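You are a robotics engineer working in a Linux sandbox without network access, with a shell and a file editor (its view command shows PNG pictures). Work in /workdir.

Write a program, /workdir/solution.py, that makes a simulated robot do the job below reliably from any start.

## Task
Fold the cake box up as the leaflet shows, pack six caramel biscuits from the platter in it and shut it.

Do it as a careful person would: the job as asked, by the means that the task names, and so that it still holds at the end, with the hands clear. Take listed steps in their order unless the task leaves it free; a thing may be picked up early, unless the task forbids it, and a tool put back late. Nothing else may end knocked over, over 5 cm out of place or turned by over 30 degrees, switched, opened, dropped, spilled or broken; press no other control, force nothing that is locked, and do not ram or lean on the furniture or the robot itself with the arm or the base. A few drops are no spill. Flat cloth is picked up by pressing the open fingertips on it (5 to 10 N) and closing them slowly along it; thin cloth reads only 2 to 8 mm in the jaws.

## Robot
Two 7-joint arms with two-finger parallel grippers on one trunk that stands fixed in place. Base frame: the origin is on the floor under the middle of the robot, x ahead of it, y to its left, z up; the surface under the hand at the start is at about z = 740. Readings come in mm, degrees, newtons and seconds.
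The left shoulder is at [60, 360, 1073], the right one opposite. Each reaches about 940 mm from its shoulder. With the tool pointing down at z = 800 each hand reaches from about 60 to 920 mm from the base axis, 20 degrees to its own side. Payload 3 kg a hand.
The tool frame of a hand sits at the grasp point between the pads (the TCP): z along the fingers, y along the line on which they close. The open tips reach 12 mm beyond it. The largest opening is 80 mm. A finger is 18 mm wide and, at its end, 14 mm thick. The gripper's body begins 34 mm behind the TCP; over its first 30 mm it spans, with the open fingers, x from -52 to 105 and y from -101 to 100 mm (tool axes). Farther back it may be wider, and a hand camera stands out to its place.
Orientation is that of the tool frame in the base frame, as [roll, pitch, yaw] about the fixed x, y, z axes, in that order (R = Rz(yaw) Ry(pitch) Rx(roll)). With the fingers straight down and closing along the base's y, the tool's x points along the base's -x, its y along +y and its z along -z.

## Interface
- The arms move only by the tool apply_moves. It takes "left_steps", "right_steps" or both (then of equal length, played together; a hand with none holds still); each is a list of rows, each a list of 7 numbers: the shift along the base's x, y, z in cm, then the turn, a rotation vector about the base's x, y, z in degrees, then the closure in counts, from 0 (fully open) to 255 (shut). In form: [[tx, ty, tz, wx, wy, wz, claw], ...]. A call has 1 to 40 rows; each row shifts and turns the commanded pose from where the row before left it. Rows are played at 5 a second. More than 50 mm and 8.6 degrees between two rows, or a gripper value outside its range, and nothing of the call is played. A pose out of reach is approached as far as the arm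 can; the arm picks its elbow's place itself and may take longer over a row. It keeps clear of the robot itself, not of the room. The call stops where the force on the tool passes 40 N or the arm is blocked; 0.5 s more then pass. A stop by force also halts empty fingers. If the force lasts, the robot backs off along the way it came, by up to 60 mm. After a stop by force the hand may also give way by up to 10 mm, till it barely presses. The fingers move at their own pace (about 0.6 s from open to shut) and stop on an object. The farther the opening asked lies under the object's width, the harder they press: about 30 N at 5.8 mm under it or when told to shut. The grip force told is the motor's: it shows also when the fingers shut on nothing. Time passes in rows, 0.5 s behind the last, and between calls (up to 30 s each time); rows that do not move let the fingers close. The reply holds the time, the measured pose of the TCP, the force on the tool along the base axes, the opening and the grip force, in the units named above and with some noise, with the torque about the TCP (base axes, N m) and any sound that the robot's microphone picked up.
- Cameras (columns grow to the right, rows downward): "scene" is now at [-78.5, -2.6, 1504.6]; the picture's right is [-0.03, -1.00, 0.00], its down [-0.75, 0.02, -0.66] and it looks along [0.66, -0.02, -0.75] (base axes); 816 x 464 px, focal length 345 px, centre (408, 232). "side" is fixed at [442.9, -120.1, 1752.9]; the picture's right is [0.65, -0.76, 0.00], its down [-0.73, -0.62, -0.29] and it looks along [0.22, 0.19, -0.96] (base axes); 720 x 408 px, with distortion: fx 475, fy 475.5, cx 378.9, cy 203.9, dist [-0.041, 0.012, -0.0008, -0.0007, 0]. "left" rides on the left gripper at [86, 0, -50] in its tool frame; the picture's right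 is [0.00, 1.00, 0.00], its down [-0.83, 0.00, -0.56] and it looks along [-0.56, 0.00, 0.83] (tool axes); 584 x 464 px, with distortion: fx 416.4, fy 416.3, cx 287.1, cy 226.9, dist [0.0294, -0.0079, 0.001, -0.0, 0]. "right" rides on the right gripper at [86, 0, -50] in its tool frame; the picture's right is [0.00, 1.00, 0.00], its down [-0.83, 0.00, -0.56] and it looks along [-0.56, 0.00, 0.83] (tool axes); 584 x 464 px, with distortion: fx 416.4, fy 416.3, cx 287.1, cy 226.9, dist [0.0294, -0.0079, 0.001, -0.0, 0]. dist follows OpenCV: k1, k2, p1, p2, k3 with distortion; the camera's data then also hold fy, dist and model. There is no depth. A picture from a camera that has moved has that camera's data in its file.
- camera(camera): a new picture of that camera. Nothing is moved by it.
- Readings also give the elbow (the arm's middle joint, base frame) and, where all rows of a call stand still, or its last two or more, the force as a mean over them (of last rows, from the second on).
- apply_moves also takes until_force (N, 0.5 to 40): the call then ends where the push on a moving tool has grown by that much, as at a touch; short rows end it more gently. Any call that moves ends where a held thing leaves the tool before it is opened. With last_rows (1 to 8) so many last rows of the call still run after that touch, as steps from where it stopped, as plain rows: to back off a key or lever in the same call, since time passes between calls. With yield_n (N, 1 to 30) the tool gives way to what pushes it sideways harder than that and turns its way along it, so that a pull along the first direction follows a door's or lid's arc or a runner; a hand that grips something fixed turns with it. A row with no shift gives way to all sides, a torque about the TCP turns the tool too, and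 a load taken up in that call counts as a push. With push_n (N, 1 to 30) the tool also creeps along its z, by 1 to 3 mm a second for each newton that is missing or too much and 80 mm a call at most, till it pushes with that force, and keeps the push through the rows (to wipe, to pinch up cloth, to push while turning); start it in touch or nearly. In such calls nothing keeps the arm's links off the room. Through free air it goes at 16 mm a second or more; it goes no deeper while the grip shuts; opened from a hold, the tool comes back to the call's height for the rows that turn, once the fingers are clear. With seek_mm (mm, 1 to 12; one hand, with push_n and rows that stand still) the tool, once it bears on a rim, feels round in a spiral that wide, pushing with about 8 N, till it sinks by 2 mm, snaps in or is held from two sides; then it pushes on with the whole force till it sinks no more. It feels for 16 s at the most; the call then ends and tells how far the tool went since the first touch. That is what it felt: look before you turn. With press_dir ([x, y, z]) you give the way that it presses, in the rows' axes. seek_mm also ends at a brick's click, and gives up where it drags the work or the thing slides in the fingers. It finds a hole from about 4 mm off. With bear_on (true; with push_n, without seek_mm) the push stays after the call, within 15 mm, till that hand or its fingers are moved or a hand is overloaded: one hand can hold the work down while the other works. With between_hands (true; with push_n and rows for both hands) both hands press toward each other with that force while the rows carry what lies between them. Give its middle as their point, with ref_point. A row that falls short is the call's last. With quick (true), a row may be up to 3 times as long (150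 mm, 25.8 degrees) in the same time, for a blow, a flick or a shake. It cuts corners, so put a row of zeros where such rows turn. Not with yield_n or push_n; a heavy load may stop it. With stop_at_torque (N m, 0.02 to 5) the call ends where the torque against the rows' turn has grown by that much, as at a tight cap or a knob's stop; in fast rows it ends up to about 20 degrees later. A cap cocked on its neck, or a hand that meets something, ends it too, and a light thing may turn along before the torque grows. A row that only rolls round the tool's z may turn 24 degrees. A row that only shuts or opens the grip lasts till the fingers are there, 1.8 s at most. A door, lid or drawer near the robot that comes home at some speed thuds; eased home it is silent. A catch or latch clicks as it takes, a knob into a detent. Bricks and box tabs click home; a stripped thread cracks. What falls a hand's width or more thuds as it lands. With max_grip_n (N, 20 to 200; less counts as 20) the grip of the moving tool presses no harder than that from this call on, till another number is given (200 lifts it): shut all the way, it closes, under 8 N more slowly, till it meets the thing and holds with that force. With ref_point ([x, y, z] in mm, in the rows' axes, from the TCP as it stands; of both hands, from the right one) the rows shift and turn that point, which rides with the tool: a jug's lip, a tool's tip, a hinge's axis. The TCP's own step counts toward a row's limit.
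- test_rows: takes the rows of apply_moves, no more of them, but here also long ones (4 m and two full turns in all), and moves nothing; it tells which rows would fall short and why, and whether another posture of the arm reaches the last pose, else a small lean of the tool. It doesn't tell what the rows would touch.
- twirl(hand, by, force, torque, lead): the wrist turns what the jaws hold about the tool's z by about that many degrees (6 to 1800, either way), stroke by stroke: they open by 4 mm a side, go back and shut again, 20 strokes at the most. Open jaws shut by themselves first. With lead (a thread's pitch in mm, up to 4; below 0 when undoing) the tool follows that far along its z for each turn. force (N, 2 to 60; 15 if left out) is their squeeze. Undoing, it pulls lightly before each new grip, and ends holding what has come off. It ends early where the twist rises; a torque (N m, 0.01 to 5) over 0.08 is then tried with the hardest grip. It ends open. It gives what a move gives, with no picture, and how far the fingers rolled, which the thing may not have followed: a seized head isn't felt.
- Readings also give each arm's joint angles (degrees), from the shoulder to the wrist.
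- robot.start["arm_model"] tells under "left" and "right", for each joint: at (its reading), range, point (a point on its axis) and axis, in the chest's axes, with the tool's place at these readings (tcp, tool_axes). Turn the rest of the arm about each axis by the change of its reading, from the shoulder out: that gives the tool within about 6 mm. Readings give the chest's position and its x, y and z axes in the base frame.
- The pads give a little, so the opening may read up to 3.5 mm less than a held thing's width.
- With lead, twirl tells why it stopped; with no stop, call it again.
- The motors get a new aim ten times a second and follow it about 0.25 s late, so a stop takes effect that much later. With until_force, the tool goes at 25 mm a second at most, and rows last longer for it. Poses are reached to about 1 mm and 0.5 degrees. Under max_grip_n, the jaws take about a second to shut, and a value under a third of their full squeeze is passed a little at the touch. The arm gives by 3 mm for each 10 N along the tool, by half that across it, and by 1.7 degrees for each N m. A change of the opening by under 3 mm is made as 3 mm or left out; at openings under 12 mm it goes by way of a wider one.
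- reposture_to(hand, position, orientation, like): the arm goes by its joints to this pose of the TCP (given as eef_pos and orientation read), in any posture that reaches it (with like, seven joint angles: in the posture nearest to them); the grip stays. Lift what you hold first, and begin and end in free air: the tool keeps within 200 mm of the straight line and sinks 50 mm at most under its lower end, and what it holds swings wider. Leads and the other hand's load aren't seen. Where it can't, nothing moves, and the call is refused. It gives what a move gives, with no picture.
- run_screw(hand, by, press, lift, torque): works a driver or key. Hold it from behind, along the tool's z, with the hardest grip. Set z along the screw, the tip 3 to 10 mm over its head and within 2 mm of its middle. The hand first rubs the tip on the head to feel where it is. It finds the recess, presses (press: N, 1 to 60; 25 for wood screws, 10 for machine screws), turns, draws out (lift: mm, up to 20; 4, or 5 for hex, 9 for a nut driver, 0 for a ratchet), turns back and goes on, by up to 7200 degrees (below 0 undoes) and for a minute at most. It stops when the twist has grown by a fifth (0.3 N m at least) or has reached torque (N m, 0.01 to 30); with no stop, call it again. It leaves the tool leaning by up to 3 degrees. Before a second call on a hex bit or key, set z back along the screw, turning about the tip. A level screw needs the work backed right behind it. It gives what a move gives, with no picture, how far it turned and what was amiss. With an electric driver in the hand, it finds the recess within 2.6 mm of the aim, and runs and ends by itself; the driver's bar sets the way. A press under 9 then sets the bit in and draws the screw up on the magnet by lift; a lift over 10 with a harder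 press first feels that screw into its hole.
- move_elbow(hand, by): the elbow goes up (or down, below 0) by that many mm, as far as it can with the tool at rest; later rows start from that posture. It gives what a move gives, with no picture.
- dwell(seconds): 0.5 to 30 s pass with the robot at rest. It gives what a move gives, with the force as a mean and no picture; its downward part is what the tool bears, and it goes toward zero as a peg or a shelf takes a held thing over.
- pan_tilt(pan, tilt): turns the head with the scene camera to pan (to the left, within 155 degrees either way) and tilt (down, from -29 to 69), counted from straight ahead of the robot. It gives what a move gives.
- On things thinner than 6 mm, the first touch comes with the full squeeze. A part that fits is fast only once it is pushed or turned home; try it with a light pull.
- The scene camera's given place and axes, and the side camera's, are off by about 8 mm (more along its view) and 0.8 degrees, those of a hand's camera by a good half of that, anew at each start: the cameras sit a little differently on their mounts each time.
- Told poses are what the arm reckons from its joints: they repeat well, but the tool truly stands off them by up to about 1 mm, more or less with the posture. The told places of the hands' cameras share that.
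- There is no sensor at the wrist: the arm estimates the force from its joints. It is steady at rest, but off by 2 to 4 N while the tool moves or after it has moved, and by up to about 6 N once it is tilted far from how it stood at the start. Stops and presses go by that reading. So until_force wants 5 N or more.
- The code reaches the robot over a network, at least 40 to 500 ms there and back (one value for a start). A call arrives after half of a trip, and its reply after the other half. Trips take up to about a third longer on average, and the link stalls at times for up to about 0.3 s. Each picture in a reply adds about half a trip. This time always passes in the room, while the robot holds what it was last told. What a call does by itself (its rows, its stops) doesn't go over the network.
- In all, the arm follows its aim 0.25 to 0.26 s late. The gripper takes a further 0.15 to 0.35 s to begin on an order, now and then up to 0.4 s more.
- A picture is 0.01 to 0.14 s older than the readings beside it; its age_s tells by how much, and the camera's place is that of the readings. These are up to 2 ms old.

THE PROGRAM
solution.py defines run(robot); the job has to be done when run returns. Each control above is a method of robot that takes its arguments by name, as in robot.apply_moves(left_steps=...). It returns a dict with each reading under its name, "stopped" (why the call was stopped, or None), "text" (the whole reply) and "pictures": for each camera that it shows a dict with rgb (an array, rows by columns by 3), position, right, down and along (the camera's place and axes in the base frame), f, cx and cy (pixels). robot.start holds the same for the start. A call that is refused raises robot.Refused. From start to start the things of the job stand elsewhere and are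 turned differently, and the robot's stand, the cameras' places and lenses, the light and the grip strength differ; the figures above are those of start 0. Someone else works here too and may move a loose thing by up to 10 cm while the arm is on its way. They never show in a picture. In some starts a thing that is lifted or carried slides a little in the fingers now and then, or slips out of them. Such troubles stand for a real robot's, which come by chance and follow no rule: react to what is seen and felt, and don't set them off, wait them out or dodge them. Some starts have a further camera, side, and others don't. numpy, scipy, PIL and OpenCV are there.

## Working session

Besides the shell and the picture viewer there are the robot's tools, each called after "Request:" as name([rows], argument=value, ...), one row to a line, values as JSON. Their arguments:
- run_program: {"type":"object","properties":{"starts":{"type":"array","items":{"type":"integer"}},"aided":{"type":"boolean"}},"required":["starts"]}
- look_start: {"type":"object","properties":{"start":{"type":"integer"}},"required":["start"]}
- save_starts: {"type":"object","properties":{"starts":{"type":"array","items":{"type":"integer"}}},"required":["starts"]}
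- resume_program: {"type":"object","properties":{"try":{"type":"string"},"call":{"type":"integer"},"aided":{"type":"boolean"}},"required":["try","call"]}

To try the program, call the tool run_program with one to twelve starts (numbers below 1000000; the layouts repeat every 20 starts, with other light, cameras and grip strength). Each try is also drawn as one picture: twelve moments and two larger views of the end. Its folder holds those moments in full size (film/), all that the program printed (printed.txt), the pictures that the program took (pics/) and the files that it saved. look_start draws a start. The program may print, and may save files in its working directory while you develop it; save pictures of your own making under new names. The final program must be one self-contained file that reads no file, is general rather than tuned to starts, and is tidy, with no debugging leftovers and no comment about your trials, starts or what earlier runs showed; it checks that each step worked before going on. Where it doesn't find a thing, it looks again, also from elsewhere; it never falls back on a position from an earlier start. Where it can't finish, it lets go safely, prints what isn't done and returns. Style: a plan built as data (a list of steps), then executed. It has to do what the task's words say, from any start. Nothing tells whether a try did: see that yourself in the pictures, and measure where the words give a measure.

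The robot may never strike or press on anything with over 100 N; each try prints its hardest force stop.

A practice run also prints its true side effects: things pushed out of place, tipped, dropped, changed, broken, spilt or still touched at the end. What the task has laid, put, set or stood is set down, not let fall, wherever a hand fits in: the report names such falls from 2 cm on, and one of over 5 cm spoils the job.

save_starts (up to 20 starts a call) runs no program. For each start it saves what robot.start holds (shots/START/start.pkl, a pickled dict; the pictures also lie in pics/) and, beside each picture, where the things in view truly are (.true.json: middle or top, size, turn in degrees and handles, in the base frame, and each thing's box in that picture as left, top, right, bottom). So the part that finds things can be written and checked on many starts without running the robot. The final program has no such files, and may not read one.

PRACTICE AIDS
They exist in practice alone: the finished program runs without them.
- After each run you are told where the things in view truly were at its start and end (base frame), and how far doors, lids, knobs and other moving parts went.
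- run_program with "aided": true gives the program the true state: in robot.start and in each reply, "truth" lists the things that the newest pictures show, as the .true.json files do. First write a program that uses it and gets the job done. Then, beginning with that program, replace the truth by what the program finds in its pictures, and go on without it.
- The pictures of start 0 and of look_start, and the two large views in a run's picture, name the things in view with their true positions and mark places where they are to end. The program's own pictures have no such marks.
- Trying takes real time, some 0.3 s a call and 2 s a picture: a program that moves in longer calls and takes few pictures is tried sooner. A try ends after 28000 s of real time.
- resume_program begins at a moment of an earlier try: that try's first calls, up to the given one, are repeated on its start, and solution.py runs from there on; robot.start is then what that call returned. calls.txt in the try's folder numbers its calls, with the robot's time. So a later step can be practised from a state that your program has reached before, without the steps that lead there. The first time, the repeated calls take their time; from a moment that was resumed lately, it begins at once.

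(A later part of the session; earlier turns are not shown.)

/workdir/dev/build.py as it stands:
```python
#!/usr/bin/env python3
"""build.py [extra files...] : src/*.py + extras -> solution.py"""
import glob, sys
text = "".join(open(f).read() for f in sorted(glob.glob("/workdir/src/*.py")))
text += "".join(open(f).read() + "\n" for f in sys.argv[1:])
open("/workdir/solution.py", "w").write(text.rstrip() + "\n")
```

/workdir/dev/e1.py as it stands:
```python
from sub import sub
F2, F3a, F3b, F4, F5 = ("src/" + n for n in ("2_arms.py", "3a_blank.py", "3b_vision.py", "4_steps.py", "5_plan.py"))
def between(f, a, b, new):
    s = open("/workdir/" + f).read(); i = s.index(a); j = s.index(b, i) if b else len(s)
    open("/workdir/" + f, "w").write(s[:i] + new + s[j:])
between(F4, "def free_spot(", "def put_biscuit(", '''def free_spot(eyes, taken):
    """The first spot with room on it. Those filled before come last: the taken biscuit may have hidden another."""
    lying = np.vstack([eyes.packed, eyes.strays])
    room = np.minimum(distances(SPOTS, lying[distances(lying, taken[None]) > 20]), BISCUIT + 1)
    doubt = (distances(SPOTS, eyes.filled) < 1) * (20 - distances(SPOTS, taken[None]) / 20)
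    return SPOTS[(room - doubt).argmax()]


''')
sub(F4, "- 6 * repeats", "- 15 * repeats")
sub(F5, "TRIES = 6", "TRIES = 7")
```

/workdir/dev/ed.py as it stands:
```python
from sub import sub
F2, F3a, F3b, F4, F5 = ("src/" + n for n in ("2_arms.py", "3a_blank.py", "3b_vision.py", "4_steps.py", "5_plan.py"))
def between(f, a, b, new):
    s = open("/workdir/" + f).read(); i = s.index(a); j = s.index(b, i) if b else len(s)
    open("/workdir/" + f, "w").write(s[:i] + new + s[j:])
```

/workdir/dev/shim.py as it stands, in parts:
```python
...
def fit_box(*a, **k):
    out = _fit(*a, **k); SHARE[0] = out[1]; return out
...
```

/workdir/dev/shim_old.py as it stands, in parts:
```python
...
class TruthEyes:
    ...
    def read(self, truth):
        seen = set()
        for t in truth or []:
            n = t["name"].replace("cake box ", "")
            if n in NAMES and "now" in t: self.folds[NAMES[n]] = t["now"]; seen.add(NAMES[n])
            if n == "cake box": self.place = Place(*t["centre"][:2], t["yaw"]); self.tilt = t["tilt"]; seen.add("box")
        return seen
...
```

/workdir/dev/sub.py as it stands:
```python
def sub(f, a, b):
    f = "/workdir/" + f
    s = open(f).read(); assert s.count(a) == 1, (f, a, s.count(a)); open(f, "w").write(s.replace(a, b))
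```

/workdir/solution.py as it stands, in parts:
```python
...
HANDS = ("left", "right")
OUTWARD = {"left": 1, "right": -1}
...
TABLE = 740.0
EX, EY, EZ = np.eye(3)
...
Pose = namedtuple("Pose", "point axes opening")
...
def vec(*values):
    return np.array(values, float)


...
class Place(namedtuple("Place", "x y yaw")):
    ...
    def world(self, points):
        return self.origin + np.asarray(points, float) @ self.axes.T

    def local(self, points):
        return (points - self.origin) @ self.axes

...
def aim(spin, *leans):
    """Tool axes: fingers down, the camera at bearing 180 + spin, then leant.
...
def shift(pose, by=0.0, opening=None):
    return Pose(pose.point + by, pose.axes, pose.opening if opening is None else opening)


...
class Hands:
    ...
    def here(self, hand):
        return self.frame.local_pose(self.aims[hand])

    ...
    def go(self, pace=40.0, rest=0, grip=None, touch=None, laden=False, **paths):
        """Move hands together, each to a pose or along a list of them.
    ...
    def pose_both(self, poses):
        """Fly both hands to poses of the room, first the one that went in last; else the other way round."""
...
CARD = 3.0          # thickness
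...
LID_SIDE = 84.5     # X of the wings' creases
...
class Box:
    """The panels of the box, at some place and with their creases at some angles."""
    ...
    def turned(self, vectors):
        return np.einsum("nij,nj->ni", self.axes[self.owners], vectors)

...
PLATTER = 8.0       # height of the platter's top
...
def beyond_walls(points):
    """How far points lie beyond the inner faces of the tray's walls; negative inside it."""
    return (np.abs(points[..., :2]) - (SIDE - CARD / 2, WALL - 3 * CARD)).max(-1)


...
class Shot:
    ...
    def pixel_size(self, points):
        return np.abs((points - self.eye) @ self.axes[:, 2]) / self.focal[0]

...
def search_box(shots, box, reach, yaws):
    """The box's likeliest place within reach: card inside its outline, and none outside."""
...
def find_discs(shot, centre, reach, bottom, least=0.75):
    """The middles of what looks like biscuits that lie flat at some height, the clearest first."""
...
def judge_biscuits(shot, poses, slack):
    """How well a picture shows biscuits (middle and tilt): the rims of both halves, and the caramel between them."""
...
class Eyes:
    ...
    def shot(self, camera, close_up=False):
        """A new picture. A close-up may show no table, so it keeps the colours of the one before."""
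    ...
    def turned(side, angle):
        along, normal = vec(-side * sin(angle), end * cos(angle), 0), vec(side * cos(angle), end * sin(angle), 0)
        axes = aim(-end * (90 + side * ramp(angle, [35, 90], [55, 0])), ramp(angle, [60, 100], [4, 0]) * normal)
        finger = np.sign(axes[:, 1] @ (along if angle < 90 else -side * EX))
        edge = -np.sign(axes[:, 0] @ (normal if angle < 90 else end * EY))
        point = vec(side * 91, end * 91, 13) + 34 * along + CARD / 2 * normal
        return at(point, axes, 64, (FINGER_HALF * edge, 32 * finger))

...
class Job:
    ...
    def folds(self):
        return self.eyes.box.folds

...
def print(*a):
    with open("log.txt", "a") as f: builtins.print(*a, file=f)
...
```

```bash
cd /workdir; python3 dev/build.py; awk 'length>120{print FILENAME": "FNR": "length": "$0}' src/*.py; cat > dev/lint.py <<'EOF'
import ast, collections
src = open("/workdir/solution.py").read(); tree = ast.parse(src)
loads = collections.Counter()
for n in ast.walk(tree):
    if isinstance(n, ast.Name) and isinstance(n.ctx, ast.Load): loads[n.id] += 1
    if isinstance(n, ast.Attribute) and isinstance(n.ctx, ast.Load): loads[n.attr] += 1
for n in ast.walk(tree):
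    if isinstance(n, (ast.FunctionDef, ast.ClassDef)) and not loads[n.name] and not n.name.startswith("__") and n.name != "run": print("unused def", n.name)
    if isinstance(n, ast.Name) and isinstance(n.ctx, ast.Store) and not loads[n.id] and n.id != "_": print("unused name", n.id, n.lineno)
    if isinstance(n, ast.Attribute) and isinstance(n.ctx, ast.Store) and not loads[n.attr]: print("unused attr", n.attr, n.lineno)
    if isinstance(n, (ast.Import, ast.ImportFrom)):
        for a in n.names:
            if not loads[(a.asname or a.name)]: print("unused import", a.name)
    if isinstance(n, ast.FunctionDef):
        used = {m.id for m in ast.walk(n) if isinstance(m, ast.Name) and isinstance(m.ctx, ast.Load)}
        stored = {m.id for m in ast.walk(n) if isinstance(m, ast.Name) and isinstance(m.ctx, ast.Store)} | {a.arg for a in n.args.args}
        for name in stored - used - {"_", "self"}: print("unused local", name, "in", n.name)
EOF
python3 dev/lint.py; grep -n -B3 "^# ------" solution.py | grep -v "^--$" | head -80 | cut -c1-100 | awk 'NR<=0'; python3 - <<'EOF'
import re
s=open('/workdir/solution.py').read()
print([ (s[:m.start()].count("\n"), len(m[1])) for m in re.finditer(r"(\n+)# -{20,}\n# [A-Z]", s)])
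EOF
```

```text
src/2_arms.py: 45: 122:         cosine = (fore @ fore + upper @ upper - (reach * reach).sum(1)) / (2 * math.sqrt((fore @ fore) * (upper @ upper)))
src/2_arms.py: 198: 124:         self.pose_both({hand: Pose(vec(450, 40 + 500 * side, TABLE + 260), aim(0), 80.0) for hand, side in OUTWARD.items()})
src/3a_blank.py: 32: 121:     wing = vec((LID_SIDE, 149.5), (98, 154.5), (108, 165), (117, 178.5), (124.8, 194), (124.8, 299.2), (LID_SIDE, 314.6))
src/3b_vision.py: 206: 121:     moves = np.array(list(itertools.product((0, -1, 1), repeat=5)), float) @ block_diag([EX, EY, 3 * ray], 4 * np.eye(2))
src/3b_vision.py: 207: 132:     for rivals, stride, slack in [(6, 2, 2.5)] * 2 + [(3, 1, 1.5)] * 3 + [(1, 0.5, 0.9)] * 4 + [(1, 0.25, 0.5)] * 4 + [(1, 0, 0.5)]:
src/3b_vision.py: 208: 125:         scores = judge_biscuits(shot, poses.reshape(-1, 5), max(slack, 1.5 * shot.pixel_size(guess))).reshape(len(poses), -1)
src/3b_vision.py: 216: 124:     """The biscuits near a place, also those that stand, lean or lie on each other. The best may score as low as `least`."""
src/3b_vision.py: 287: 125:         self.hands.pose_both({hand: Pose(centre + 205 * side * EY, aim(-90 * side), 80.0) for hand, side in OUTWARD.items()})
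src/3b_vision.py: 307: 122:         box = search_box(shots, Box(self.hands.frame, {**self.box.folds, **dict(expected)}), 120, np.arange(-21, 22, 3.0))
src/3b_vision.py: 312: 131:             box, share = fit_box(shots, box, self.mounts, [name for name in Box.CREASES if box.folds[name] or name == "back wall"])
src/3b_vision.py: 375: 123:         others = place.local(find_discs(shot, place.world(guess), 110, CARD if beyond_walls(guess) < 0 else PLATTER, 0.55))
src/4_steps.py: 138: 127:         hands.go(**{worker: [turned(side, angle) for angle in np.linspace(150, 100, 7)] + [shift(turned(side, 100), 60 * EZ)]})
src/4_steps.py: 405: 121:     hands.go(left=[shift(hands.here("left"), vec(0, 40, 30)), shift(backstop, vec(0, 25, 40)), shift(backstop, 12 * EY)])
[(30, 3), (134, 3), (395, 3), (499, 3), (529, 3), (908, 3), (958, 3), (1173, 3), (1323, 3)]
```

```bash
cd /workdir/dev; cp ed.py e1.py; cat >> e1.py <<'EOF'
sub(F2, """        cosine = (fore @ fore + upper @ upper - (reach * reach).sum(1)) / (2 * math.sqrt((fore @ fore) * (upper @ upper)))
""", """        cosine = fore @ fore + upper @ upper - (reach * reach).sum(1)
        cosine /= 2 * np.linalg.norm(fore) * np.linalg.norm(upper)
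""")
sub(F2, """        self.pose_both({hand: Pose(vec(450, 40 + 500 * side, TABLE + 260), aim(0), 80.0) for hand, side in OUTWARD.items()})
""", """        self.pose_both({hand: Pose(vec(450, 40 + 500 * side, TABLE + 260), aim(0), 80.0)
                        for hand, side in OUTWARD.items()})
""")
sub(F3a, """    wing = vec((LID_SIDE, 149.5), (98, 154.5), (108, 165), (117, 178.5), (124.8, 194), (124.8, 299.2), (LID_SIDE, 314.6))
""", """    wing = vec((LID_SIDE, 149.5), (98, 154.5), (108, 165), (117, 178.5), (124.8, 194), (124.8, 299.2),
               (LID_SIDE, 314.6))
""")
between(F3b, "    moves = np.array(list(itertools.product((0, -1, 1), repeat=5))", "        best = np.argsort(-scores.max(1))", """    moves = vec(*itertools.product((0, -1, 1), repeat=5)) @ block_diag([EX, EY, 3 * ray], 4 * np.eye(2))
    rounds = [(6, 2, 2.5)] * 2 + [(3, 1, 1.5)] * 3 + [(1, 0.5, 0.9)] * 4 + [(1, 0.25, 0.5)] * 4 + [(1, 0, 0.5)]
    for rivals, stride, slack in rounds:
        scores = judge_biscuits(shot, poses.reshape(-1, 5), max(slack, 1.5 * shot.pixel_size(guess)))
        scores = scores.reshape(len(poses), -1)
""")
sub(F3b, '''    """The biscuits near a place, also those that stand, lean or lie on each other. The best may score as low as `least`."""''',
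 '''    """The biscuits near a place, also those that stand, lean or lie on each other. The best has to score `least`."""''')
sub(F3b, """        self.hands.pose_both({hand: Pose(centre + 205 * side * EY, aim(-90 * side), 80.0) for hand, side in OUTWARD.items()})
""", """        self.hands.pose_both({hand: Pose(centre + 205 * side * EY, aim(-90 * side), 80.0)
                              for hand, side in OUTWARD.items()})
""")
sub(F3b, """        box = search_box(shots, Box(self.hands.frame, {**self.box.folds, **dict(expected)}), 120, np.arange(-21, 22, 3.0))
""", """        box = search_box(shots, Box(self.hands.frame, {**self.box.folds, **dict(expected)}), 120, SMALL_TURNS)
""")
sub(F3b, "search_box(shots, self.box, 120, np.arange(-21, 22, 3.0))", "search_box(shots, self.box, 120, SMALL_TURNS)")
sub(F3b, 'CAMERAS = (*HANDS, "scene")\n', 'CAMERAS = (*HANDS, "scene")\nSMALL_TURNS = np.arange(-21, 22, 3.0)\n')
sub(F3b, """            box, share = fit_box(shots, box, self.mounts, [name for name in Box.CREASES if box.folds[name] or name == "back wall"])
""", """            loose = [name for name in Box.CREASES if box.folds[name] or name == "back wall"]
            box, share = fit_box(shots, box, self.mounts, loose)
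""")
sub(F3b, """        others = place.local(find_discs(shot, place.world(guess), 110, CARD if beyond_walls(guess) < 0 else PLATTER, 0.55))
        others = np.vstack([others, self.packed])
""", """        bottom = CARD if beyond_walls(guess) < 0 else PLATTER
        others = np.vstack([place.local(find_discs(shot, place.world(guess), 110, bottom, 0.55)), self.packed])
""")
sub(F4, """        hands.go(**{worker: [turned(side, angle) for angle in np.linspace(150, 100, 7)] + [shift(turned(side, 100), 60 * EZ)]})
""", """        back = [turned(side, angle) for angle in np.linspace(150, 100, 7)]
        hands.go(**{worker: back + [shift(back[-1], 60 * EZ)]})
""")
sub(F4, """    hands.go(left=[shift(hands.here("left"), vec(0, 40, 30)), shift(backstop, vec(0, 25, 40)), shift(backstop, 12 * EY)])
""", """    hands.go(left=[shift(hands.here("left"), vec(0, 40, 30)), shift(backstop, vec(0, 25, 40)),
                   shift(backstop, 12 * EY)])
""")
EOF
python3 e1.py; cd ..; awk 'length>120{print FILENAME": "FNR": "length": "$0}' src/*.py; python3 dev/build.py; python3 dev/lint.py; python3 dev/build.py dev/shim.py; python3 -m py_compile solution.py; cp -r src dev/src_bak_0930
```

```text
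(no output)
```

Request:
run_program(starts=[125,126,137,136,131,139,120,123], aided=true)

```text
start 125: the program ran to its end; ended at 1410 s after 706 calls; force stops 1, the hardest at 40 N; side effects: none; picture: runs/074_start125/film.png
truly, at the start (base frame, mm): cake box middle [629.0, 163.0, 741.0], turned 26.0 degrees; caramel biscuit middle [627.0, -209.0, 758.0], turned 125.0 degrees; cake box inside top [628.0, 165.0, 743.0], turned 26.0 degrees; caramel biscuit middle [621.0, -285.0, 758.0], turned 85.0 degrees; caramel biscuit middle [465.0, -272.0, 758.0], turned -115.0 degrees; caramel biscuit middle [543.0, -279.0, 758.0], turned 165.0 degrees; caramel biscuit middle [471.0, -197.0, 758.0], turned -75.0 degrees; caramel biscuit middle [549.0, -203.0, 758.0], turned -155.0 degrees; cake box right side middle [732.0, 213.0, 741.0], turned to 0.0 degrees (shut 90.0, open 0.0); cake box front wall middle [681.0, 56.0, 741.0], turned to -0.0 degrees (shut 90.0, open 0.0); cake box right front ear middle [784.0, 104.0, 741.0], turned to -0.0 degrees (shut 90.0, open 0.0); cake box wall top middle [693.0, 31.0, 741.0], turned to -0.0 degrees (shut 90.0, open 0.0); cake box inner wall middle [705.0, 6.0, 741.0], turned to 0.0 degrees (shut 90.0, open 0.0); cake box left side middle [526.0, 114.0, 741.0], turned to 0.0 degrees (shut 90.0, open 0.0); cake box leaflet middle [921.0, 141.0, 873.0], turned -94.0 degrees; cake box back wall middle [577.0, 271.0, 741.0], turned to -0.0 degrees (shut 90.0, open 0.0)
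truly, at the end (base frame, mm): cake box middle [537.0, 185.0, 741.0], turned 15.0 degrees; caramel biscuit middle [556.0, 247.0, 753.0], turned 10.0 degrees; caramel biscuit middle [489.0, 229.0, 753.0], turned -69.0 degrees; caramel biscuit middle [567.0, 198.0, 753.0], turned -145.0 degrees; caramel biscuit middle [502.0, 180.0, 753.0], turned -25.0 degrees; caramel biscuit middle [583.0, 148.0, 753.0], turned -105.0 degrees; caramel biscuit middle [515.0, 132.0, 753.0], turned 175.0 degrees; cake box inner wall middle [567.0, 70.0, 797.0], turned to 50.4 degrees (shut 90.0, open 0.0); cake box wall top middle [571.0, 56.0, 776.0], turned to 41.0 degrees (shut 90.0, open 0.0); cake box left front ear middle [502.0, 79.0, 766.0], turned to 85.3 degrees (shut 90.0, open 0.0); cake box lid flap middle [559.0, 101.0, 769.0], turned to 79.7 degrees (shut 90.0, open 0.0); cake box front wall middle [566.0, 75.0, 757.0], turned to 38.5 degrees (shut 90.0, open 0.0); cake box right front ear middle [619.0, 110.0, 766.0], turned to 85.4 degrees (shut 90.0, open 0.0); cake box lid middle [535.0, 191.0, 790.0], turned to 92.2 degrees (shut 90.0, open 0.0); cake box left lid wing middle [456.0, 167.0, 771.0], turned to 97.6 degrees (shut 90.0, open 0.0); cake box left side middle [450.0, 162.0, 766.0], turned to 89.3 degrees (shut 90.0, open 0.0)
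truly, parts that move: cake box right side turns from 90 (shut) to 0 (open) degrees: 0 at the start, 0 to 138.2 on the way, 89.3 at the end; cake box front wall turns from 90 (shut) to 0 (open) degrees: -0 at the start, -0 to 90.8 on the way, 38.5 at the end; cake box right front ear turns from 90 (shut) to 0 (open) degrees: -0 at the start, -7.5 to 149.1 on the way, 85.4 at the end; cake box wall top turns from 90 (shut) to 0 (open) degrees: -0 at the start, -0.2 to 97.7 on the way, 41 at the end; cake box inner wall turns from 90 (shut) to 0 (open) degrees: 0 at the start, 0 to 103.7 on the way, 50.4 at the end; cake box left side turns from 90 (shut) to 0 (open) degrees: 0 at the start, 0 to 139.6 on the way, 89.3 at the end; cake box back wall turns from 90 (shut) to 0 (open) degrees: -0 at the start, -0.6 to 90.6 on the way, 88.4 at the end; cake box lid flap turns from 90 (shut) to 0 (open) degrees: 0 at the start, 0 to 112.2 on the way, 79.7 at the end

start 126: the program ran to its end; ended at 1347 s after 680 calls; force stops 0; side effects: none; picture: runs/074_start126/film.png
truly, at the start (base frame, mm): cake box middle [574.0, 10.0, 741.0], turned -28.0 degrees; caramel biscuit middle [700.0, -247.0, 758.0], turned -150.0 degrees; cake box inside top [574.0, 11.0, 743.0], turned -28.0 degrees; caramel biscuit middle [777.0, -324.0, 758.0], turned 90.0 degrees; caramel biscuit middle [622.0, -247.0, 758.0], turned -70.0 degrees; caramel biscuit middle [621.0, -323.0, 758.0], turned -110.0 degrees; caramel biscuit middle [778.0, -248.0, 758.0], turned 130.0 degrees; caramel biscuit middle [699.0, -323.0, 758.0], turned 170.0 degrees; cake box back wall middle [630.0, 115.0, 741.0], turned to -0.0 degrees (shut 90.0, open 0.0); cake box right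 side middle [674.0, -44.0, 741.0], turned to 0.0 degrees (shut 90.0, open 0.0); cake box right back ear middle [730.0, 61.0, 741.0], turned to 0.0 degrees (shut 90.0, open 0.0); cake box left side middle [473.0, 64.0, 741.0], turned to 0.0 degrees (shut 90.0, open 0.0); cake box left back ear middle [529.0, 168.0, 741.0], turned to 0.0 degrees (shut 90.0, open 0.0); cake box front wall middle [517.0, -95.0, 741.0], turned to -0.0 degrees (shut 90.0, open 0.0); cake box lid middle [684.0, 215.0, 741.0], turned to 0.0 degrees (shut 90.0, open 0.0); cake box right front ear middle [617.0, -150.0, 741.0], turned to -0.0 degrees (shut 90.0, open 0.0)
truly, at the end (base frame, mm): cake box middle [534.0, 181.0, 741.0], turned 16.0 degrees; caramel biscuit middle [550.0, 244.0, 753.0], turned 24.0 degrees; caramel biscuit middle [483.0, 223.0, 753.0], turned -68.0 degrees; caramel biscuit middle [565.0, 197.0, 753.0], turned -151.0 degrees; caramel biscuit middle [500.0, 174.0, 753.0], turned -20.0 degrees; caramel biscuit middle [579.0, 148.0, 753.0], turned -99.0 degrees; caramel biscuit middle [511.0, 128.0, 753.0], turned -178.0 degrees; cake box wall top middle [560.0, 94.0, 791.0], turned to 85.0 degrees (shut 90.0, open 0.0); cake box left front ear middle [502.0, 77.0, 766.0], turned to 89.6 degrees (shut 90.0, open 0.0); cake box lid flap middle [557.0, 102.0, 770.0], turned to 87.1 degrees (shut 90.0, open 0.0); cake box front wall middle [561.0, 91.0, 766.0], turned to 89.4 degrees (shut 90.0, open 0.0); cake box inner wall middle [559.0, 97.0, 767.0], turned to 94.1 degrees (shut 90.0, open 0.0); cake box lid middle [532.0, 188.0, 790.0], turned to 92.6 degrees (shut 90.0, open 0.0); cake box right front ear middle [618.0, 111.0, 766.0], turned to 89.6 degrees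 (shut 90.0, open 0.0); cake box left lid wing middle [453.0, 161.0, 771.0], turned to 94.5 degrees (shut 90.0, open 0.0); cake box left side middle [448.0, 156.0, 766.0], turned to 90.0 degrees (shut 90.0, open 0.0)
truly, parts that move: cake box back wall turns from 90 (shut) to 0 (open) degrees: -0 at the start, -0 to 90.5 on the way, 87.4 at the end; cake box right side turns from 90 (shut) to 0 (open) degrees: 0 at the start, 0 to 139.6 on the way, 89.5 at the end; cake box right back ear turns from 90 (shut) to 0 (open) degrees: 0 at the start, -10.5 to 147.1 on the way, 89.4 at the end; cake box left side turns from 90 (shut) to 0 (open) degrees: 0 at the start, 0 to 138.3 on the way, 90 at the end; cake box left back ear turns from 90 (shut) to 0 (open) degrees: 0 at the start, -7.8 to 151.9 on the way, 89.4 at the end; cake box front wall turns from 90 (shut) to 0 (open) degrees: -0 at the start, -0.2 to 90.9 on the way, 89.4 at the end; cake box lid turns from 90 (shut) to 0 (open) degrees: 0 at the start, -2.7 to 92.6 on the way, 92.6 at the end; cake box right front ear turns from 90 (shut) to 0 (open) degrees: -0 at the start, -10.5 to 149.3 on the way, 89.6 at the end

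start 137: the program ran to its end; ended at 1289 s after 660 calls; force stops 1, the hardest at 40 N; side effects: none; picture: runs/074_start137/film.png
truly, at the start (base frame, mm): cake box middle [650.0, 203.0, 741.0], turned 0.0 degrees; caramel biscuit middle [496.0, -154.0, 758.0], turned -51.0 degrees; cake box inside top [650.0, 205.0, 743.0], turned 0.0 degrees; caramel biscuit middle [574.0, -156.0, 758.0], turned 29.0 degrees; caramel biscuit middle [498.0, -78.0, 758.0], turned -91.0 degrees; caramel biscuit middle [654.0, -81.0, 758.0], turned 69.0 degrees; caramel biscuit middle [576.0, -80.0, 758.0], turned -11.0 degrees; caramel biscuit middle [652.0, -157.0, 758.0], turned 109.0 degrees; cake box left side middle [536.0, 203.0, 741.0], turned to 0.0 degrees (shut 90.0, open 0.0); cake box front wall middle [650.0, 84.0, 741.0], turned to -0.0 degrees (shut 90.0, open 0.0); cake box wall top middle [650.0, 56.0, 741.0], turned to -0.0 degrees (shut 90.0, open 0.0); cake box left front ear middle [536.0, 83.0, 741.0], turned to -0.0 degrees (shut 90.0, open 0.0); cake box back wall middle [650.0, 323.0, 741.0], turned to -0.0 degrees (shut 90.0, open 0.0); cake box right side middle [764.0, 204.0, 741.0], turned to 0.0 degrees (shut 90.0, open 0.0); red t-shirt middle [776.0, -307.0, 772.0], its own corners (two of the hem, then the upper outer ends) [[758.0, -316.0, 761.0], [779.0, -322.0, 741.0], [795.0, -247.0, 741.0], [800.0, -412.0, 747.0]], the middle of its top edge [838.0, -311.0, 741.0], 19% lying open; platter middle [575.0, -118.0, 744.0], turned -91.0 degrees
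truly, at the end (base frame, mm): cake box middle [533.0, 184.0, 741.0], turned 15.0 degrees; caramel biscuit middle [552.0, 246.0, 753.0], turned -2.0 degrees; caramel biscuit middle [488.0, 228.0, 753.0], turned 79.0 degrees; caramel biscuit middle [566.0, 197.0, 753.0], turned 158.0 degrees; caramel biscuit middle [499.0, 180.0, 753.0], turned 38.0 degrees; caramel biscuit middle [577.0, 149.0, 753.0], turned 118.0 degrees; caramel biscuit middle [510.0, 131.0, 753.0], turned -161.0 degrees; cake box wall top middle [556.0, 96.0, 791.0], turned to 76.7 degrees (shut 90.0, open 0.0); cake box left front ear middle [499.0, 80.0, 765.0], turned to 89.6 degrees (shut 90.0, open 0.0); cake box lid flap middle [554.0, 103.0, 770.0], turned to 86.9 degrees (shut 90.0, open 0.0); cake box front wall middle [557.0, 92.0, 766.0], turned to 89.6 degrees (shut 90.0, open 0.0); cake box inner wall middle [555.0, 99.0, 768.0], turned to 102.2 degrees (shut 90.0, open 0.0); cake box right front ear middle [615.0, 111.0, 766.0], turned to 89.6 degrees (shut 90.0, open 0.0); cake box lid middle [531.0, 191.0, 790.0], turned to 92.8 degrees (shut 90.0, open 0.0); cake box left lid wing middle [452.0, 167.0, 771.0], turned to 94.9 degrees (shut 90.0, open 0.0); cake box left side middle [447.0, 161.0, 766.0], turned to 91.0 degrees (shut 90.0, open 0.0)
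truly, parts that move: cake box left side turns from 90 (shut) to 0 (open) degrees: 0 at the start, 0 to 139.3 on the way, 91 at the end; cake box front wall turns from 90 (shut) to 0 (open) degrees: -0 at the start, -0 to 90.5 on the way, 89.6 at the end; cake box wall top turns from 90 (shut) to 0 (open) degrees: -0 at the start, -0.1 to 97.6 on the way, 76.7 at the end; cake box left front ear turns from 90 (shut) to 0 (open) degrees: -0 at the start, -10 to 149.6 on the way, 89.6 at the end; cake box back wall turns from 90 (shut) to 0 (open) degrees: -0 at the start, -0.7 to 90.5 on the way, 87.5 at the end; cake box right side turns from 90 (shut) to 0 (open) degrees: 0 at the start, 0 to 138.8 on the way, 89.3 at the end; cake box inner wall turns from 90 (shut) to 0 (open) degrees: 0 at the start, 0 to 110.4 on the way, 102.2 at the end; cake box left back ear turns from 90 (shut) to 0 (open) degrees: 0 at the start, -9.9 to 150.7 on the way, 89.5 at the end

start 136: the program ran to its end; ended at 1322 s after 569 calls; force stops 6, the hardest at 48 N; side effects: none; picture: runs/074_start136/film.png
truly, at the start (base frame, mm): cake box middle [558.0, 196.0, 741.0], turned 19.0 degrees; caramel biscuit middle [629.0, -134.0, 758.0], turned 167.0 degrees; cake box inside top [557.0, 198.0, 743.0], turned 19.0 degrees; caramel biscuit middle [555.0, -54.0, 758.0], turned -73.0 degrees; caramel biscuit middle [707.0, -139.0, 758.0], turned 87.0 degrees; caramel biscuit middle [551.0, -130.0, 758.0], turned -113.0 degrees; caramel biscuit middle [633.0, -58.0, 758.0], turned -153.0 degrees; caramel biscuit middle [711.0, -63.0, 758.0], turned 127.0 degrees; cake box right side middle [665.0, 234.0, 741.0], turned to 0.0 degrees (shut 90.0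, open 0.0); cake box right back ear middle [626.0, 346.0, 741.0], turned to 0.0 degrees (shut 90.0, open 0.0); cake box back wall middle [518.0, 309.0, 741.0], turned to -0.0 degrees (shut 90.0, open 0.0); cake box right front ear middle [705.0, 120.0, 741.0], turned to -0.0 degrees (shut 90.0, open 0.0); cake box front wall middle [597.0, 83.0, 741.0], turned to -0.0 degrees (shut 90.0, open 0.0); cake box wall top middle [606.0, 57.0, 741.0], turned to -0.0 degrees (shut 90.0, open 0.0); cake box left side middle [450.0, 158.0, 741.0], turned to 0.0 degrees (shut 90.0, open 0.0); cake box inner wall middle [615.0, 31.0, 741.0], turned to 0.0 degrees (shut 90.0, open 0.0)
truly, at the end (base frame, mm): cake box middle [461.0, 243.0, 741.0], turned 1.0 degrees; caramel biscuit middle [629.0, -134.0, 758.0], turned 167.0 degrees; cake box inside top [461.0, 245.0, 743.0], turned 1.0 degrees; caramel biscuit middle [555.0, -54.0, 758.0], turned -73.0 degrees; caramel biscuit middle [707.0, -139.0, 758.0], turned 87.0 degrees; caramel biscuit middle [551.0, -130.0, 758.0], turned -113.0 degrees; caramel biscuit middle [633.0, -58.0, 758.0], turned -153.0 degrees; caramel biscuit middle [711.0, -63.0, 758.0], turned 127.0 degrees; cake box inner wall middle [462.0, 136.0, 792.0], turned to 59.4 degrees (shut 90.0, open 0.0); cake box wall top middle [463.0, 113.0, 778.0], turned to 53.5 degrees (shut 90.0, open 0.0); cake box front wall middle [462.0, 130.0, 758.0], turned to 43.0 degrees (shut 90.0, open 0.0); cake box left front ear middle [399.0, 151.0, 769.0], turned to 90.5 degrees (shut 90.0, open 0.0); cake box right front ear middle [526.0, 152.0, 770.0], turned to 88.4 degrees (shut 90.0, open 0.0); cake box right back ear middle [526.0, 337.0, 770.0], turned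 to 86.2 degrees (shut 90.0, open 0.0); cake box left side middle [369.0, 242.0, 766.0], turned to 83.5 degrees (shut 90.0, open 0.0); cake box right side middle [554.0, 244.0, 766.0], turned to 81.4 degrees (shut 90.0, open 0.0)
truly, parts that move: cake box right side turns from 90 (shut) to 0 (open) degrees: 0 at the start, 0 to 136.2 on the way, 81.4 at the end; cake box right back ear turns from 90 (shut) to 0 (open) degrees: 0 at the start, -3.4 to 146.5 on the way, 86.2 at the end; cake box back wall turns from 90 (shut) to 0 (open) degrees: -0 at the start, -0 to 16.8 on the way, 1.3 at the end; cake box right front ear turns from 90 (shut) to 0 (open) degrees: -0 at the start, -3.4 to 149.7 on the way, 88.4 at the end; cake box front wall turns from 90 (shut) to 0 (open) degrees: -0 at the start, -0.3 to 90.5 on the way, 43 at the end; cake box wall top turns from 90 (shut) to 0 (open) degrees: -0 at the start, -0.2 to 98 on the way, 53.5 at the end; cake box left side turns from 90 (shut) to 0 (open) degrees: 0 at the start, 0 to 139.7 on the way, 83.5 at the end; cake box inner wall turns from 90 (shut) to 0 (open) degrees: 0 at the start, 0 to 104.6 on the way, 59.4 at the end

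start 131: the program ran to its end; ended at 1479 s after 679 calls; force stops 0; side effects: none; picture: runs/074_start131/film.png
truly, at the start (base frame, mm): cake box middle [553.0, 201.0, 741.0], turned 15.0 degrees; caramel biscuit middle [522.0, -133.0, 758.0], turned -88.0 degrees; cake box inside top [553.0, 202.0, 743.0], turned 15.0 degrees; caramel biscuit middle [559.0, -64.0, 758.0], turned -168.0 degrees; caramel biscuit middle [626.0, -100.0, 758.0], turned 152.0 degrees; caramel biscuit middle [552.0, -237.0, 758.0], turned -48.0 degrees; caramel biscuit middle [589.0, -169.0, 758.0], turned -128.0 degrees; caramel biscuit middle [485.0, -202.0, 758.0], turned -8.0 degrees; platter middle [556.0, -151.0, 744.0], turned 152.0 degrees; red t-shirt middle [776.0, -307.0, 772.0], its own corners (two of the hem, then the upper outer ends) [[758.0, -316.0, 761.0], [779.0, -322.0, 741.0], [795.0, -247.0, 741.0], [800.0, -412.0, 747.0]], the middle of its top edge [838.0, -311.0, 741.0], 19% lying open; cake box left side middle [443.0, 171.0, 741.0], turned to 0.0 degrees (shut 90.0, open 0.0); cake box back wall middle [523.0, 316.0, 741.0], turned to -0.0 degrees (shut 90.0, open 0.0); cake box left back ear middle [413.0, 286.0, 741.0], turned to 0.0 degrees (shut 90.0, open 0.0); cake box front wall middle [584.0, 85.0, 741.0], turned to -0.0 degrees (shut 90.0, open 0.0); cake box left front ear middle [474.0, 55.0, 741.0], turned to -0.0 degrees (shut 90.0, open 0.0); cake box right side middle [664.0, 230.0, 741.0], turned to 0.0 degrees (shut 90.0, open 0.0)
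truly, at the end (base frame, mm): cake box middle [538.0, 185.0, 741.0], turned 16.0 degrees; caramel biscuit middle [553.0, 248.0, 753.0], turned -73.0 degrees; cake box inside top [537.0, 187.0, 743.0], turned 16.0 degrees; caramel biscuit middle [488.0, 231.0, 753.0], turned -47.0 degrees; caramel biscuit middle [568.0, 199.0, 753.0], turned 3.0 degrees; caramel biscuit middle [503.0, 181.0, 753.0], turned -38.0 degrees; caramel biscuit middle [583.0, 150.0, 753.0], turned 83.0 degrees; caramel biscuit middle [519.0, 130.0, 753.0], turned 43.0 degrees; cake box wall top middle [564.0, 98.0, 791.0], turned to 90.6 degrees (shut 90.0, open 0.0); cake box left front ear middle [506.0, 81.0, 766.0], turned to 89.6 degrees (shut 90.0, open 0.0); cake box lid flap middle [561.0, 106.0, 770.0], turned to 86.9 degrees (shut 90.0, open 0.0); cake box front wall middle [565.0, 94.0, 766.0], turned to 89.4 degrees (shut 90.0, open 0.0); cake box inner wall middle [563.0, 101.0, 766.0], turned to 88.6 degrees (shut 90.0, open 0.0); cake box lid middle [536.0, 192.0, 790.0], turned to 92.7 degrees (shut 90.0, open 0.0); cake box right front ear middle [622.0, 115.0, 766.0], turned to 89.6 degrees (shut 90.0, open 0.0); cake box left lid wing middle [457.0, 166.0, 771.0], turned to 95.5 degrees (shut 90.0, open 0.0)
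truly, parts that move: cake box left side turns from 90 (shut) to 0 (open) degrees: 0 at the start, 0 to 139.5 on the way, 89.9 at the end; cake box back wall turns from 90 (shut) to 0 (open) degrees: -0 at the start, -0.6 to 90.5 on the way, 87.5 at the end; cake box left back ear turns from 90 (shut) to 0 (open) degrees: 0 at the start, -10.2 to 149.6 on the way, 89.4 at the end; cake box front wall turns from 90 (shut) to 0 (open) degrees: -0 at the start, -0 to 90.8 on the way, 89.4 at the end; cake box left front ear turns from 90 (shut) to 0 (open) degrees: -0 at the start, -10.2 to 147.7 on the way, 89.6 at the end; cake box right side turns from 90 (shut) to 0 (open) degrees: 0 at the start, 0 to 139.2 on the way, 89.9 at the end; cake box wall top turns from 90 (shut) to 0 (open) degrees: -0 at the start, -0.2 to 98.2 on the way, 90.6 at the end; cake box right back ear turns from 90 (shut) to 0 (open) degrees: 0 at the start, -9.6 to 145.7 on the way, 89.4 at the end

start 139: the program ran to its end; ended at 1417 s after 659 calls; force stops 0; side effects: none; picture: runs/074_start139/film.png
truly, at the start (base frame, mm): cake box middle [625.0, 242.0, 741.0], turned 4.0 degrees; caramel biscuit middle [679.0, -56.0, 758.0], turned 78.0 degrees; cake box inside top [625.0, 244.0, 743.0], turned 4.0 degrees; caramel biscuit middle [601.0, -66.0, 758.0], turned -2.0 degrees; caramel biscuit middle [689.0, -131.0, 758.0], turned 118.0 degrees; caramel biscuit middle [534.0, -152.0, 758.0], turned -42.0 degrees; caramel biscuit middle [524.0, -77.0, 758.0], turned -82.0 degrees; caramel biscuit middle [611.0, -142.0, 758.0], turned 38.0 degrees; cake box left side middle [511.0, 234.0, 741.0], turned to 0.0 degrees (shut 90.0, open 0.0); cake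 box left front ear middle [520.0, 114.0, 741.0], turned to -0.0 degrees (shut 90.0, open 0.0); cake box front wall middle [634.0, 123.0, 741.0], turned to -0.0 degrees (shut 90.0, open 0.0); cake box wall top middle [636.0, 96.0, 741.0], turned to -0.0 degrees (shut 90.0, open 0.0); cake box inner wall middle [638.0, 68.0, 741.0], turned to 0.0 degrees (shut 90.0, open 0.0); red t-shirt middle [776.0, -307.0, 772.0], its own corners (two of the hem, then the upper outer ends) [[758.0, -316.0, 761.0], [779.0, -322.0, 741.0], [795.0, -247.0, 741.0], [800.0, -412.0, 747.0]], the middle of its top edge [838.0, -311.0, 741.0], 19% lying open; cake box left back ear middle [503.0, 353.0, 741.0], turned to 0.0 degrees (shut 90.0, open 0.0); platter middle [606.0, -104.0, 744.0], turned -82.0 degrees
truly, at the end (base frame, mm): cake box middle [535.0, 185.0, 741.0], turned 16.0 degrees; caramel biscuit middle [552.0, 249.0, 753.0], turned 16.0 degrees; caramel biscuit middle [486.0, 229.0, 753.0], turned 88.0 degrees; caramel biscuit middle [564.0, 200.0, 753.0], turned 168.0 degrees; caramel biscuit middle [500.0, 181.0, 753.0], turned 48.0 degrees; caramel biscuit middle [581.0, 152.0, 753.0], turned 128.0 degrees; caramel biscuit middle [513.0, 132.0, 753.0], turned -151.0 degrees; cake box wall top middle [560.0, 97.0, 791.0], turned to 80.4 degrees (shut 90.0, open 0.0); cake box left front ear middle [501.0, 81.0, 766.0], turned to 89.6 degrees (shut 90.0, open 0.0); cake box lid flap middle [557.0, 105.0, 770.0], turned to 87.0 degrees (shut 90.0, open 0.0); cake box front wall middle [560.0, 94.0, 766.0], turned to 89.5 degrees (shut 90.0, open 0.0); cake box inner wall middle [559.0, 100.0, 768.0], turned to 98.6 degrees (shut 90.0, open 0.0); cake box right front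 ear middle [618.0, 113.0, 766.0], turned to 89.6 degrees (shut 90.0, open 0.0); cake box lid middle [533.0, 192.0, 790.0], turned to 92.7 degrees (shut 90.0, open 0.0); cake box left lid wing middle [453.0, 166.0, 771.0], turned to 94.7 degrees (shut 90.0, open 0.0); cake box left side middle [449.0, 161.0, 766.0], turned to 89.7 degrees (shut 90.0, open 0.0)
truly, parts that move: cake box left side turns from 90 (shut) to 0 (open) degrees: 0 at the start, 0 to 138.9 on the way, 89.7 at the end; cake box left front ear turns from 90 (shut) to 0 (open) degrees: -0 at the start, -9 to 150.2 on the way, 89.6 at the end; cake box front wall turns from 90 (shut) to 0 (open) degrees: -0 at the start, -0 to 90.5 on the way, 89.5 at the end; cake box wall top turns from 90 (shut) to 0 (open) degrees: -0 at the start, -0.2 to 97.7 on the way, 80.4 at the end; cake box inner wall turns from 90 (shut) to 0 (open) degrees: 0 at the start, 0 to 109.1 on the way, 98.6 at the end; cake box left back ear turns from 90 (shut) to 0 (open) degrees: 0 at the start, -9 to 149.2 on the way, 89.4 at the end; cake box back wall turns from 90 (shut) to 0 (open) degrees: -0 at the start, -0.6 to 90.5 on the way, 87.4 at the end; cake box right side turns from 90 (shut) to 0 (open) degrees: 0 at the start, 0 to 137.4 on the way, 89.8 at the end

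start 120: the program ran to its end; ended at 1405 s after 661 calls; force stops 1, the hardest at 40 N; side effects: none; picture: runs/074_start120/film.png
truly, at the start (base frame, mm): cake box middle [527.0, 110.0, 741.0], turned -3.0 degrees; caramel biscuit middle [764.0, -233.0, 758.0], turned 82.0 degrees; cake box inside top [527.0, 112.0, 743.0], turned -3.0 degrees; caramel biscuit middle [775.0, -158.0, 758.0], turned 122.0 degrees; caramel biscuit middle [687.0, -222.0, 758.0], turned 162.0 degrees; caramel biscuit middle [698.0, -147.0, 758.0], turned -158.0 degrees; caramel biscuit middle [610.0, -211.0, 758.0], turned -118.0 degrees; caramel biscuit middle [621.0, -136.0, 758.0], turned -78.0 degrees; cake box left side middle [413.0, 117.0, 741.0], turned to -0.0 degrees (shut 90.0, open 0.0); cake box back wall middle [534.0, 229.0, 741.0], turned to -0.0 degrees (shut 90.0, open 0.0); cake box left back ear middle [420.0, 236.0, 741.0], turned to 0.0 degrees (shut 90.0, open 0.0); cake box right side middle [641.0, 103.0, 741.0], turned to 0.0 degrees (shut 90.0, open 0.0); cake box front wall middle [519.0, -9.0, 741.0], turned to -0.0 degrees (shut 90.0, open 0.0); cake box right back ear middle [648.0, 222.0, 741.0], turned to 0.0 degrees (shut 90.0, open 0.0); cake box left front ear middle [405.0, -3.0, 741.0], turned to -0.0 degrees (shut 90.0, open 0.0); cake box wall top middle [518.0, -37.0, 741.0], turned to -0.0 degrees (shut 90.0, open 0.0)
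truly, at the end (base frame, mm): cake box middle [536.0, 183.0, 741.0], turned 15.0 degrees; caramel biscuit middle [553.0, 247.0, 753.0], turned 12.0 degrees; cake box inside top [536.0, 185.0, 743.0], turned 15.0 degrees; caramel biscuit middle [488.0, 228.0, 753.0], turned -68.0 degrees; caramel biscuit middle [566.0, 198.0, 753.0], turned -28.0 degrees; caramel biscuit middle [501.0, 179.0, 753.0], turned -148.0 degrees; caramel biscuit middle [579.0, 148.0, 753.0], turned -108.0 degrees; caramel biscuit middle [515.0, 131.0, 753.0], turned 172.0 degrees; cake box wall top middle [560.0, 95.0, 791.0], turned to 76.5 degrees (shut 90.0, open 0.0); cake box left front ear middle [502.0, 80.0, 766.0], turned to 89.6 degrees (shut 90.0, open 0.0); cake box lid flap middle [558.0, 103.0, 770.0], turned to 87.0 degrees (shut 90.0, open 0.0); cake box inner wall middle [559.0, 99.0, 768.0], turned to 102.4 degrees (shut 90.0, open 0.0); cake box front wall middle [561.0, 92.0, 766.0], turned to 89.6 degrees (shut 90.0, open 0.0); cake box right front ear middle [619.0, 111.0, 766.0], turned to 89.6 degrees (shut 90.0, open 0.0); cake box lid middle [534.0, 190.0, 790.0], turned to 92.7 degrees (shut 90.0, open 0.0); cake box left lid wing middle [455.0, 166.0, 771.0], turned to 96.8 degrees (shut 90.0, open 0.0)
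truly, parts that move: cake box left side turns from 90 (shut) to 0 (open) degrees: -0 at the start, -0 to 138.8 on the way, 90.7 at the end; cake box back wall turns from 90 (shut) to 0 (open) degrees: -0 at the start, -0 to 90.5 on the way, 87.5 at the end; cake box left back ear turns from 90 (shut) to 0 (open) degrees: 0 at the start, -8.9 to 149.8 on the way, 89.5 at the end; cake box right side turns from 90 (shut) to 0 (open) degrees: 0 at the start, 0 to 139.3 on the way, 89.3 at the end; cake box front wall turns from 90 (shut) to 0 (open) degrees: -0 at the start, -0.3 to 90.7 on the way, 89.6 at the end; cake box right back ear turns from 90 (shut) to 0 (open) degrees: 0 at the start, -9.8 to 146.8 on the way, 89.7 at the end; cake box left front ear turns from 90 (shut) to 0 (open) degrees: -0 at the start, -8.9 to 150.7 on the way, 89.6 at the end; cake box wall top turns from 90 (shut) to 0 (open) degrees: -0 at the start, -0.2 to 97.6 on the way, 76.5 at the end

start 123: the program ran to its end; ended at 1465 s after 675 calls; force stops 0; side effects: none; picture: runs/074_start123/film.png
truly, at the start (base frame, mm): cake box middle [619.0, 153.0, 741.0], turned 12.0 degrees; caramel biscuit middle [577.0, -248.0, 758.0], turned 140.0 degrees; cake box inside top [618.0, 155.0, 743.0], turned 12.0 degrees; caramel biscuit middle [551.0, -175.0, 758.0], turned -140.0 degrees; caramel biscuit middle [479.0, -201.0, 758.0], turned 180.0 degrees; caramel biscuit middle [603.0, -322.0, 758.0], turned 60.0 degrees; caramel biscuit middle [505.0, -274.0, 758.0], turned 100.0 degrees; caramel biscuit middle [532.0, -347.0, 758.0], turned 20.0 degrees; platter middle [541.0, -261.0, 744.0], turned 20.0 degrees; cake box left front ear middle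 [531.0, 12.0, 741.0], turned to -0.0 degrees (shut 90.0, open 0.0); cake box left side middle [507.0, 130.0, 741.0], turned to 0.0 degrees (shut 90.0, open 0.0); cake box front wall middle [643.0, 36.0, 741.0], turned to -0.0 degrees (shut 90.0, open 0.0); cake box wall top middle [648.0, 9.0, 741.0], turned to -0.0 degrees (shut 90.0, open 0.0); cake box inner wall middle [654.0, -18.0, 741.0], turned to 0.0 degrees (shut 90.0, open 0.0); cake box left back ear middle [483.0, 246.0, 741.0], turned to 0.0 degrees (shut 90.0, open 0.0); cake box back wall middle [595.0, 270.0, 741.0], turned to -0.0 degrees (shut 90.0, open 0.0)
truly, at the end (base frame, mm): cake box middle [535.0, 183.0, 741.0], turned 16.0 degrees; caramel biscuit middle [553.0, 246.0, 753.0], turned -49.0 degrees; cake box inside top [535.0, 185.0, 743.0], turned 16.0 degrees; caramel biscuit middle [487.0, 226.0, 753.0], turned -90.0 degrees; caramel biscuit middle [566.0, 197.0, 753.0], turned -129.0 degrees; caramel biscuit middle [502.0, 178.0, 753.0], turned -174.0 degrees; caramel biscuit middle [580.0, 148.0, 753.0], turned 150.0 degrees; caramel biscuit middle [515.0, 130.0, 753.0], turned 110.0 degrees; cake box wall top middle [560.0, 95.0, 791.0], turned to 83.6 degrees (shut 90.0, open 0.0); cake box left front ear middle [502.0, 79.0, 766.0], turned to 89.6 degrees (shut 90.0, open 0.0); cake box lid flap middle [558.0, 103.0, 769.0], turned to 86.8 degrees (shut 90.0, open 0.0); cake box front wall middle [561.0, 92.0, 766.0], turned to 89.4 degrees (shut 90.0, open 0.0); cake box inner wall middle [559.0, 99.0, 767.0], turned to 95.5 degrees (shut 90.0, open 0.0); cake box lid middle [533.0, 190.0, 790.0], turned to 92.9 degrees (shut 90.0, open 0.0); cake box right front ear middle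 [618.0, 112.0, 766.0], turned to 89.6 degrees (shut 90.0, open 0.0); cake box left lid wing middle [454.0, 164.0, 771.0], turned to 94.9 degrees (shut 90.0, open 0.0)
truly, parts that move: cake box left front ear turns from 90 (shut) to 0 (open) degrees: -0 at the start, -8.2 to 150.9 on the way, 89.6 at the end; cake box left side turns from 90 (shut) to 0 (open) degrees: 0 at the start, 0 to 138.5 on the way, 89.9 at the end; cake box front wall turns from 90 (shut) to 0 (open) degrees: -0 at the start, -0 to 91 on the way, 89.4 at the end; cake box wall top turns from 90 (shut) to 0 (open) degrees: -0 at the start, -0.2 to 97.2 on the way, 83.6 at the end; cake box inner wall turns from 90 (shut) to 0 (open) degrees: 0 at the start, 0 to 108.8 on the way, 95.5 at the end; cake box left back ear turns from 90 (shut) to 0 (open) degrees: 0 at the start, -8.1 to 151.3 on the way, 89.4 at the end; cake box back wall turns from 90 (shut) to 0 (open) degrees: -0 at the start, -0.7 to 90.5 on the way, 87.5 at the end; cake box lid flap turns from 90 (shut) to 0 (open) degrees: 0 at the start, 0 to 107.9 on the way, 86.8 at the end
```

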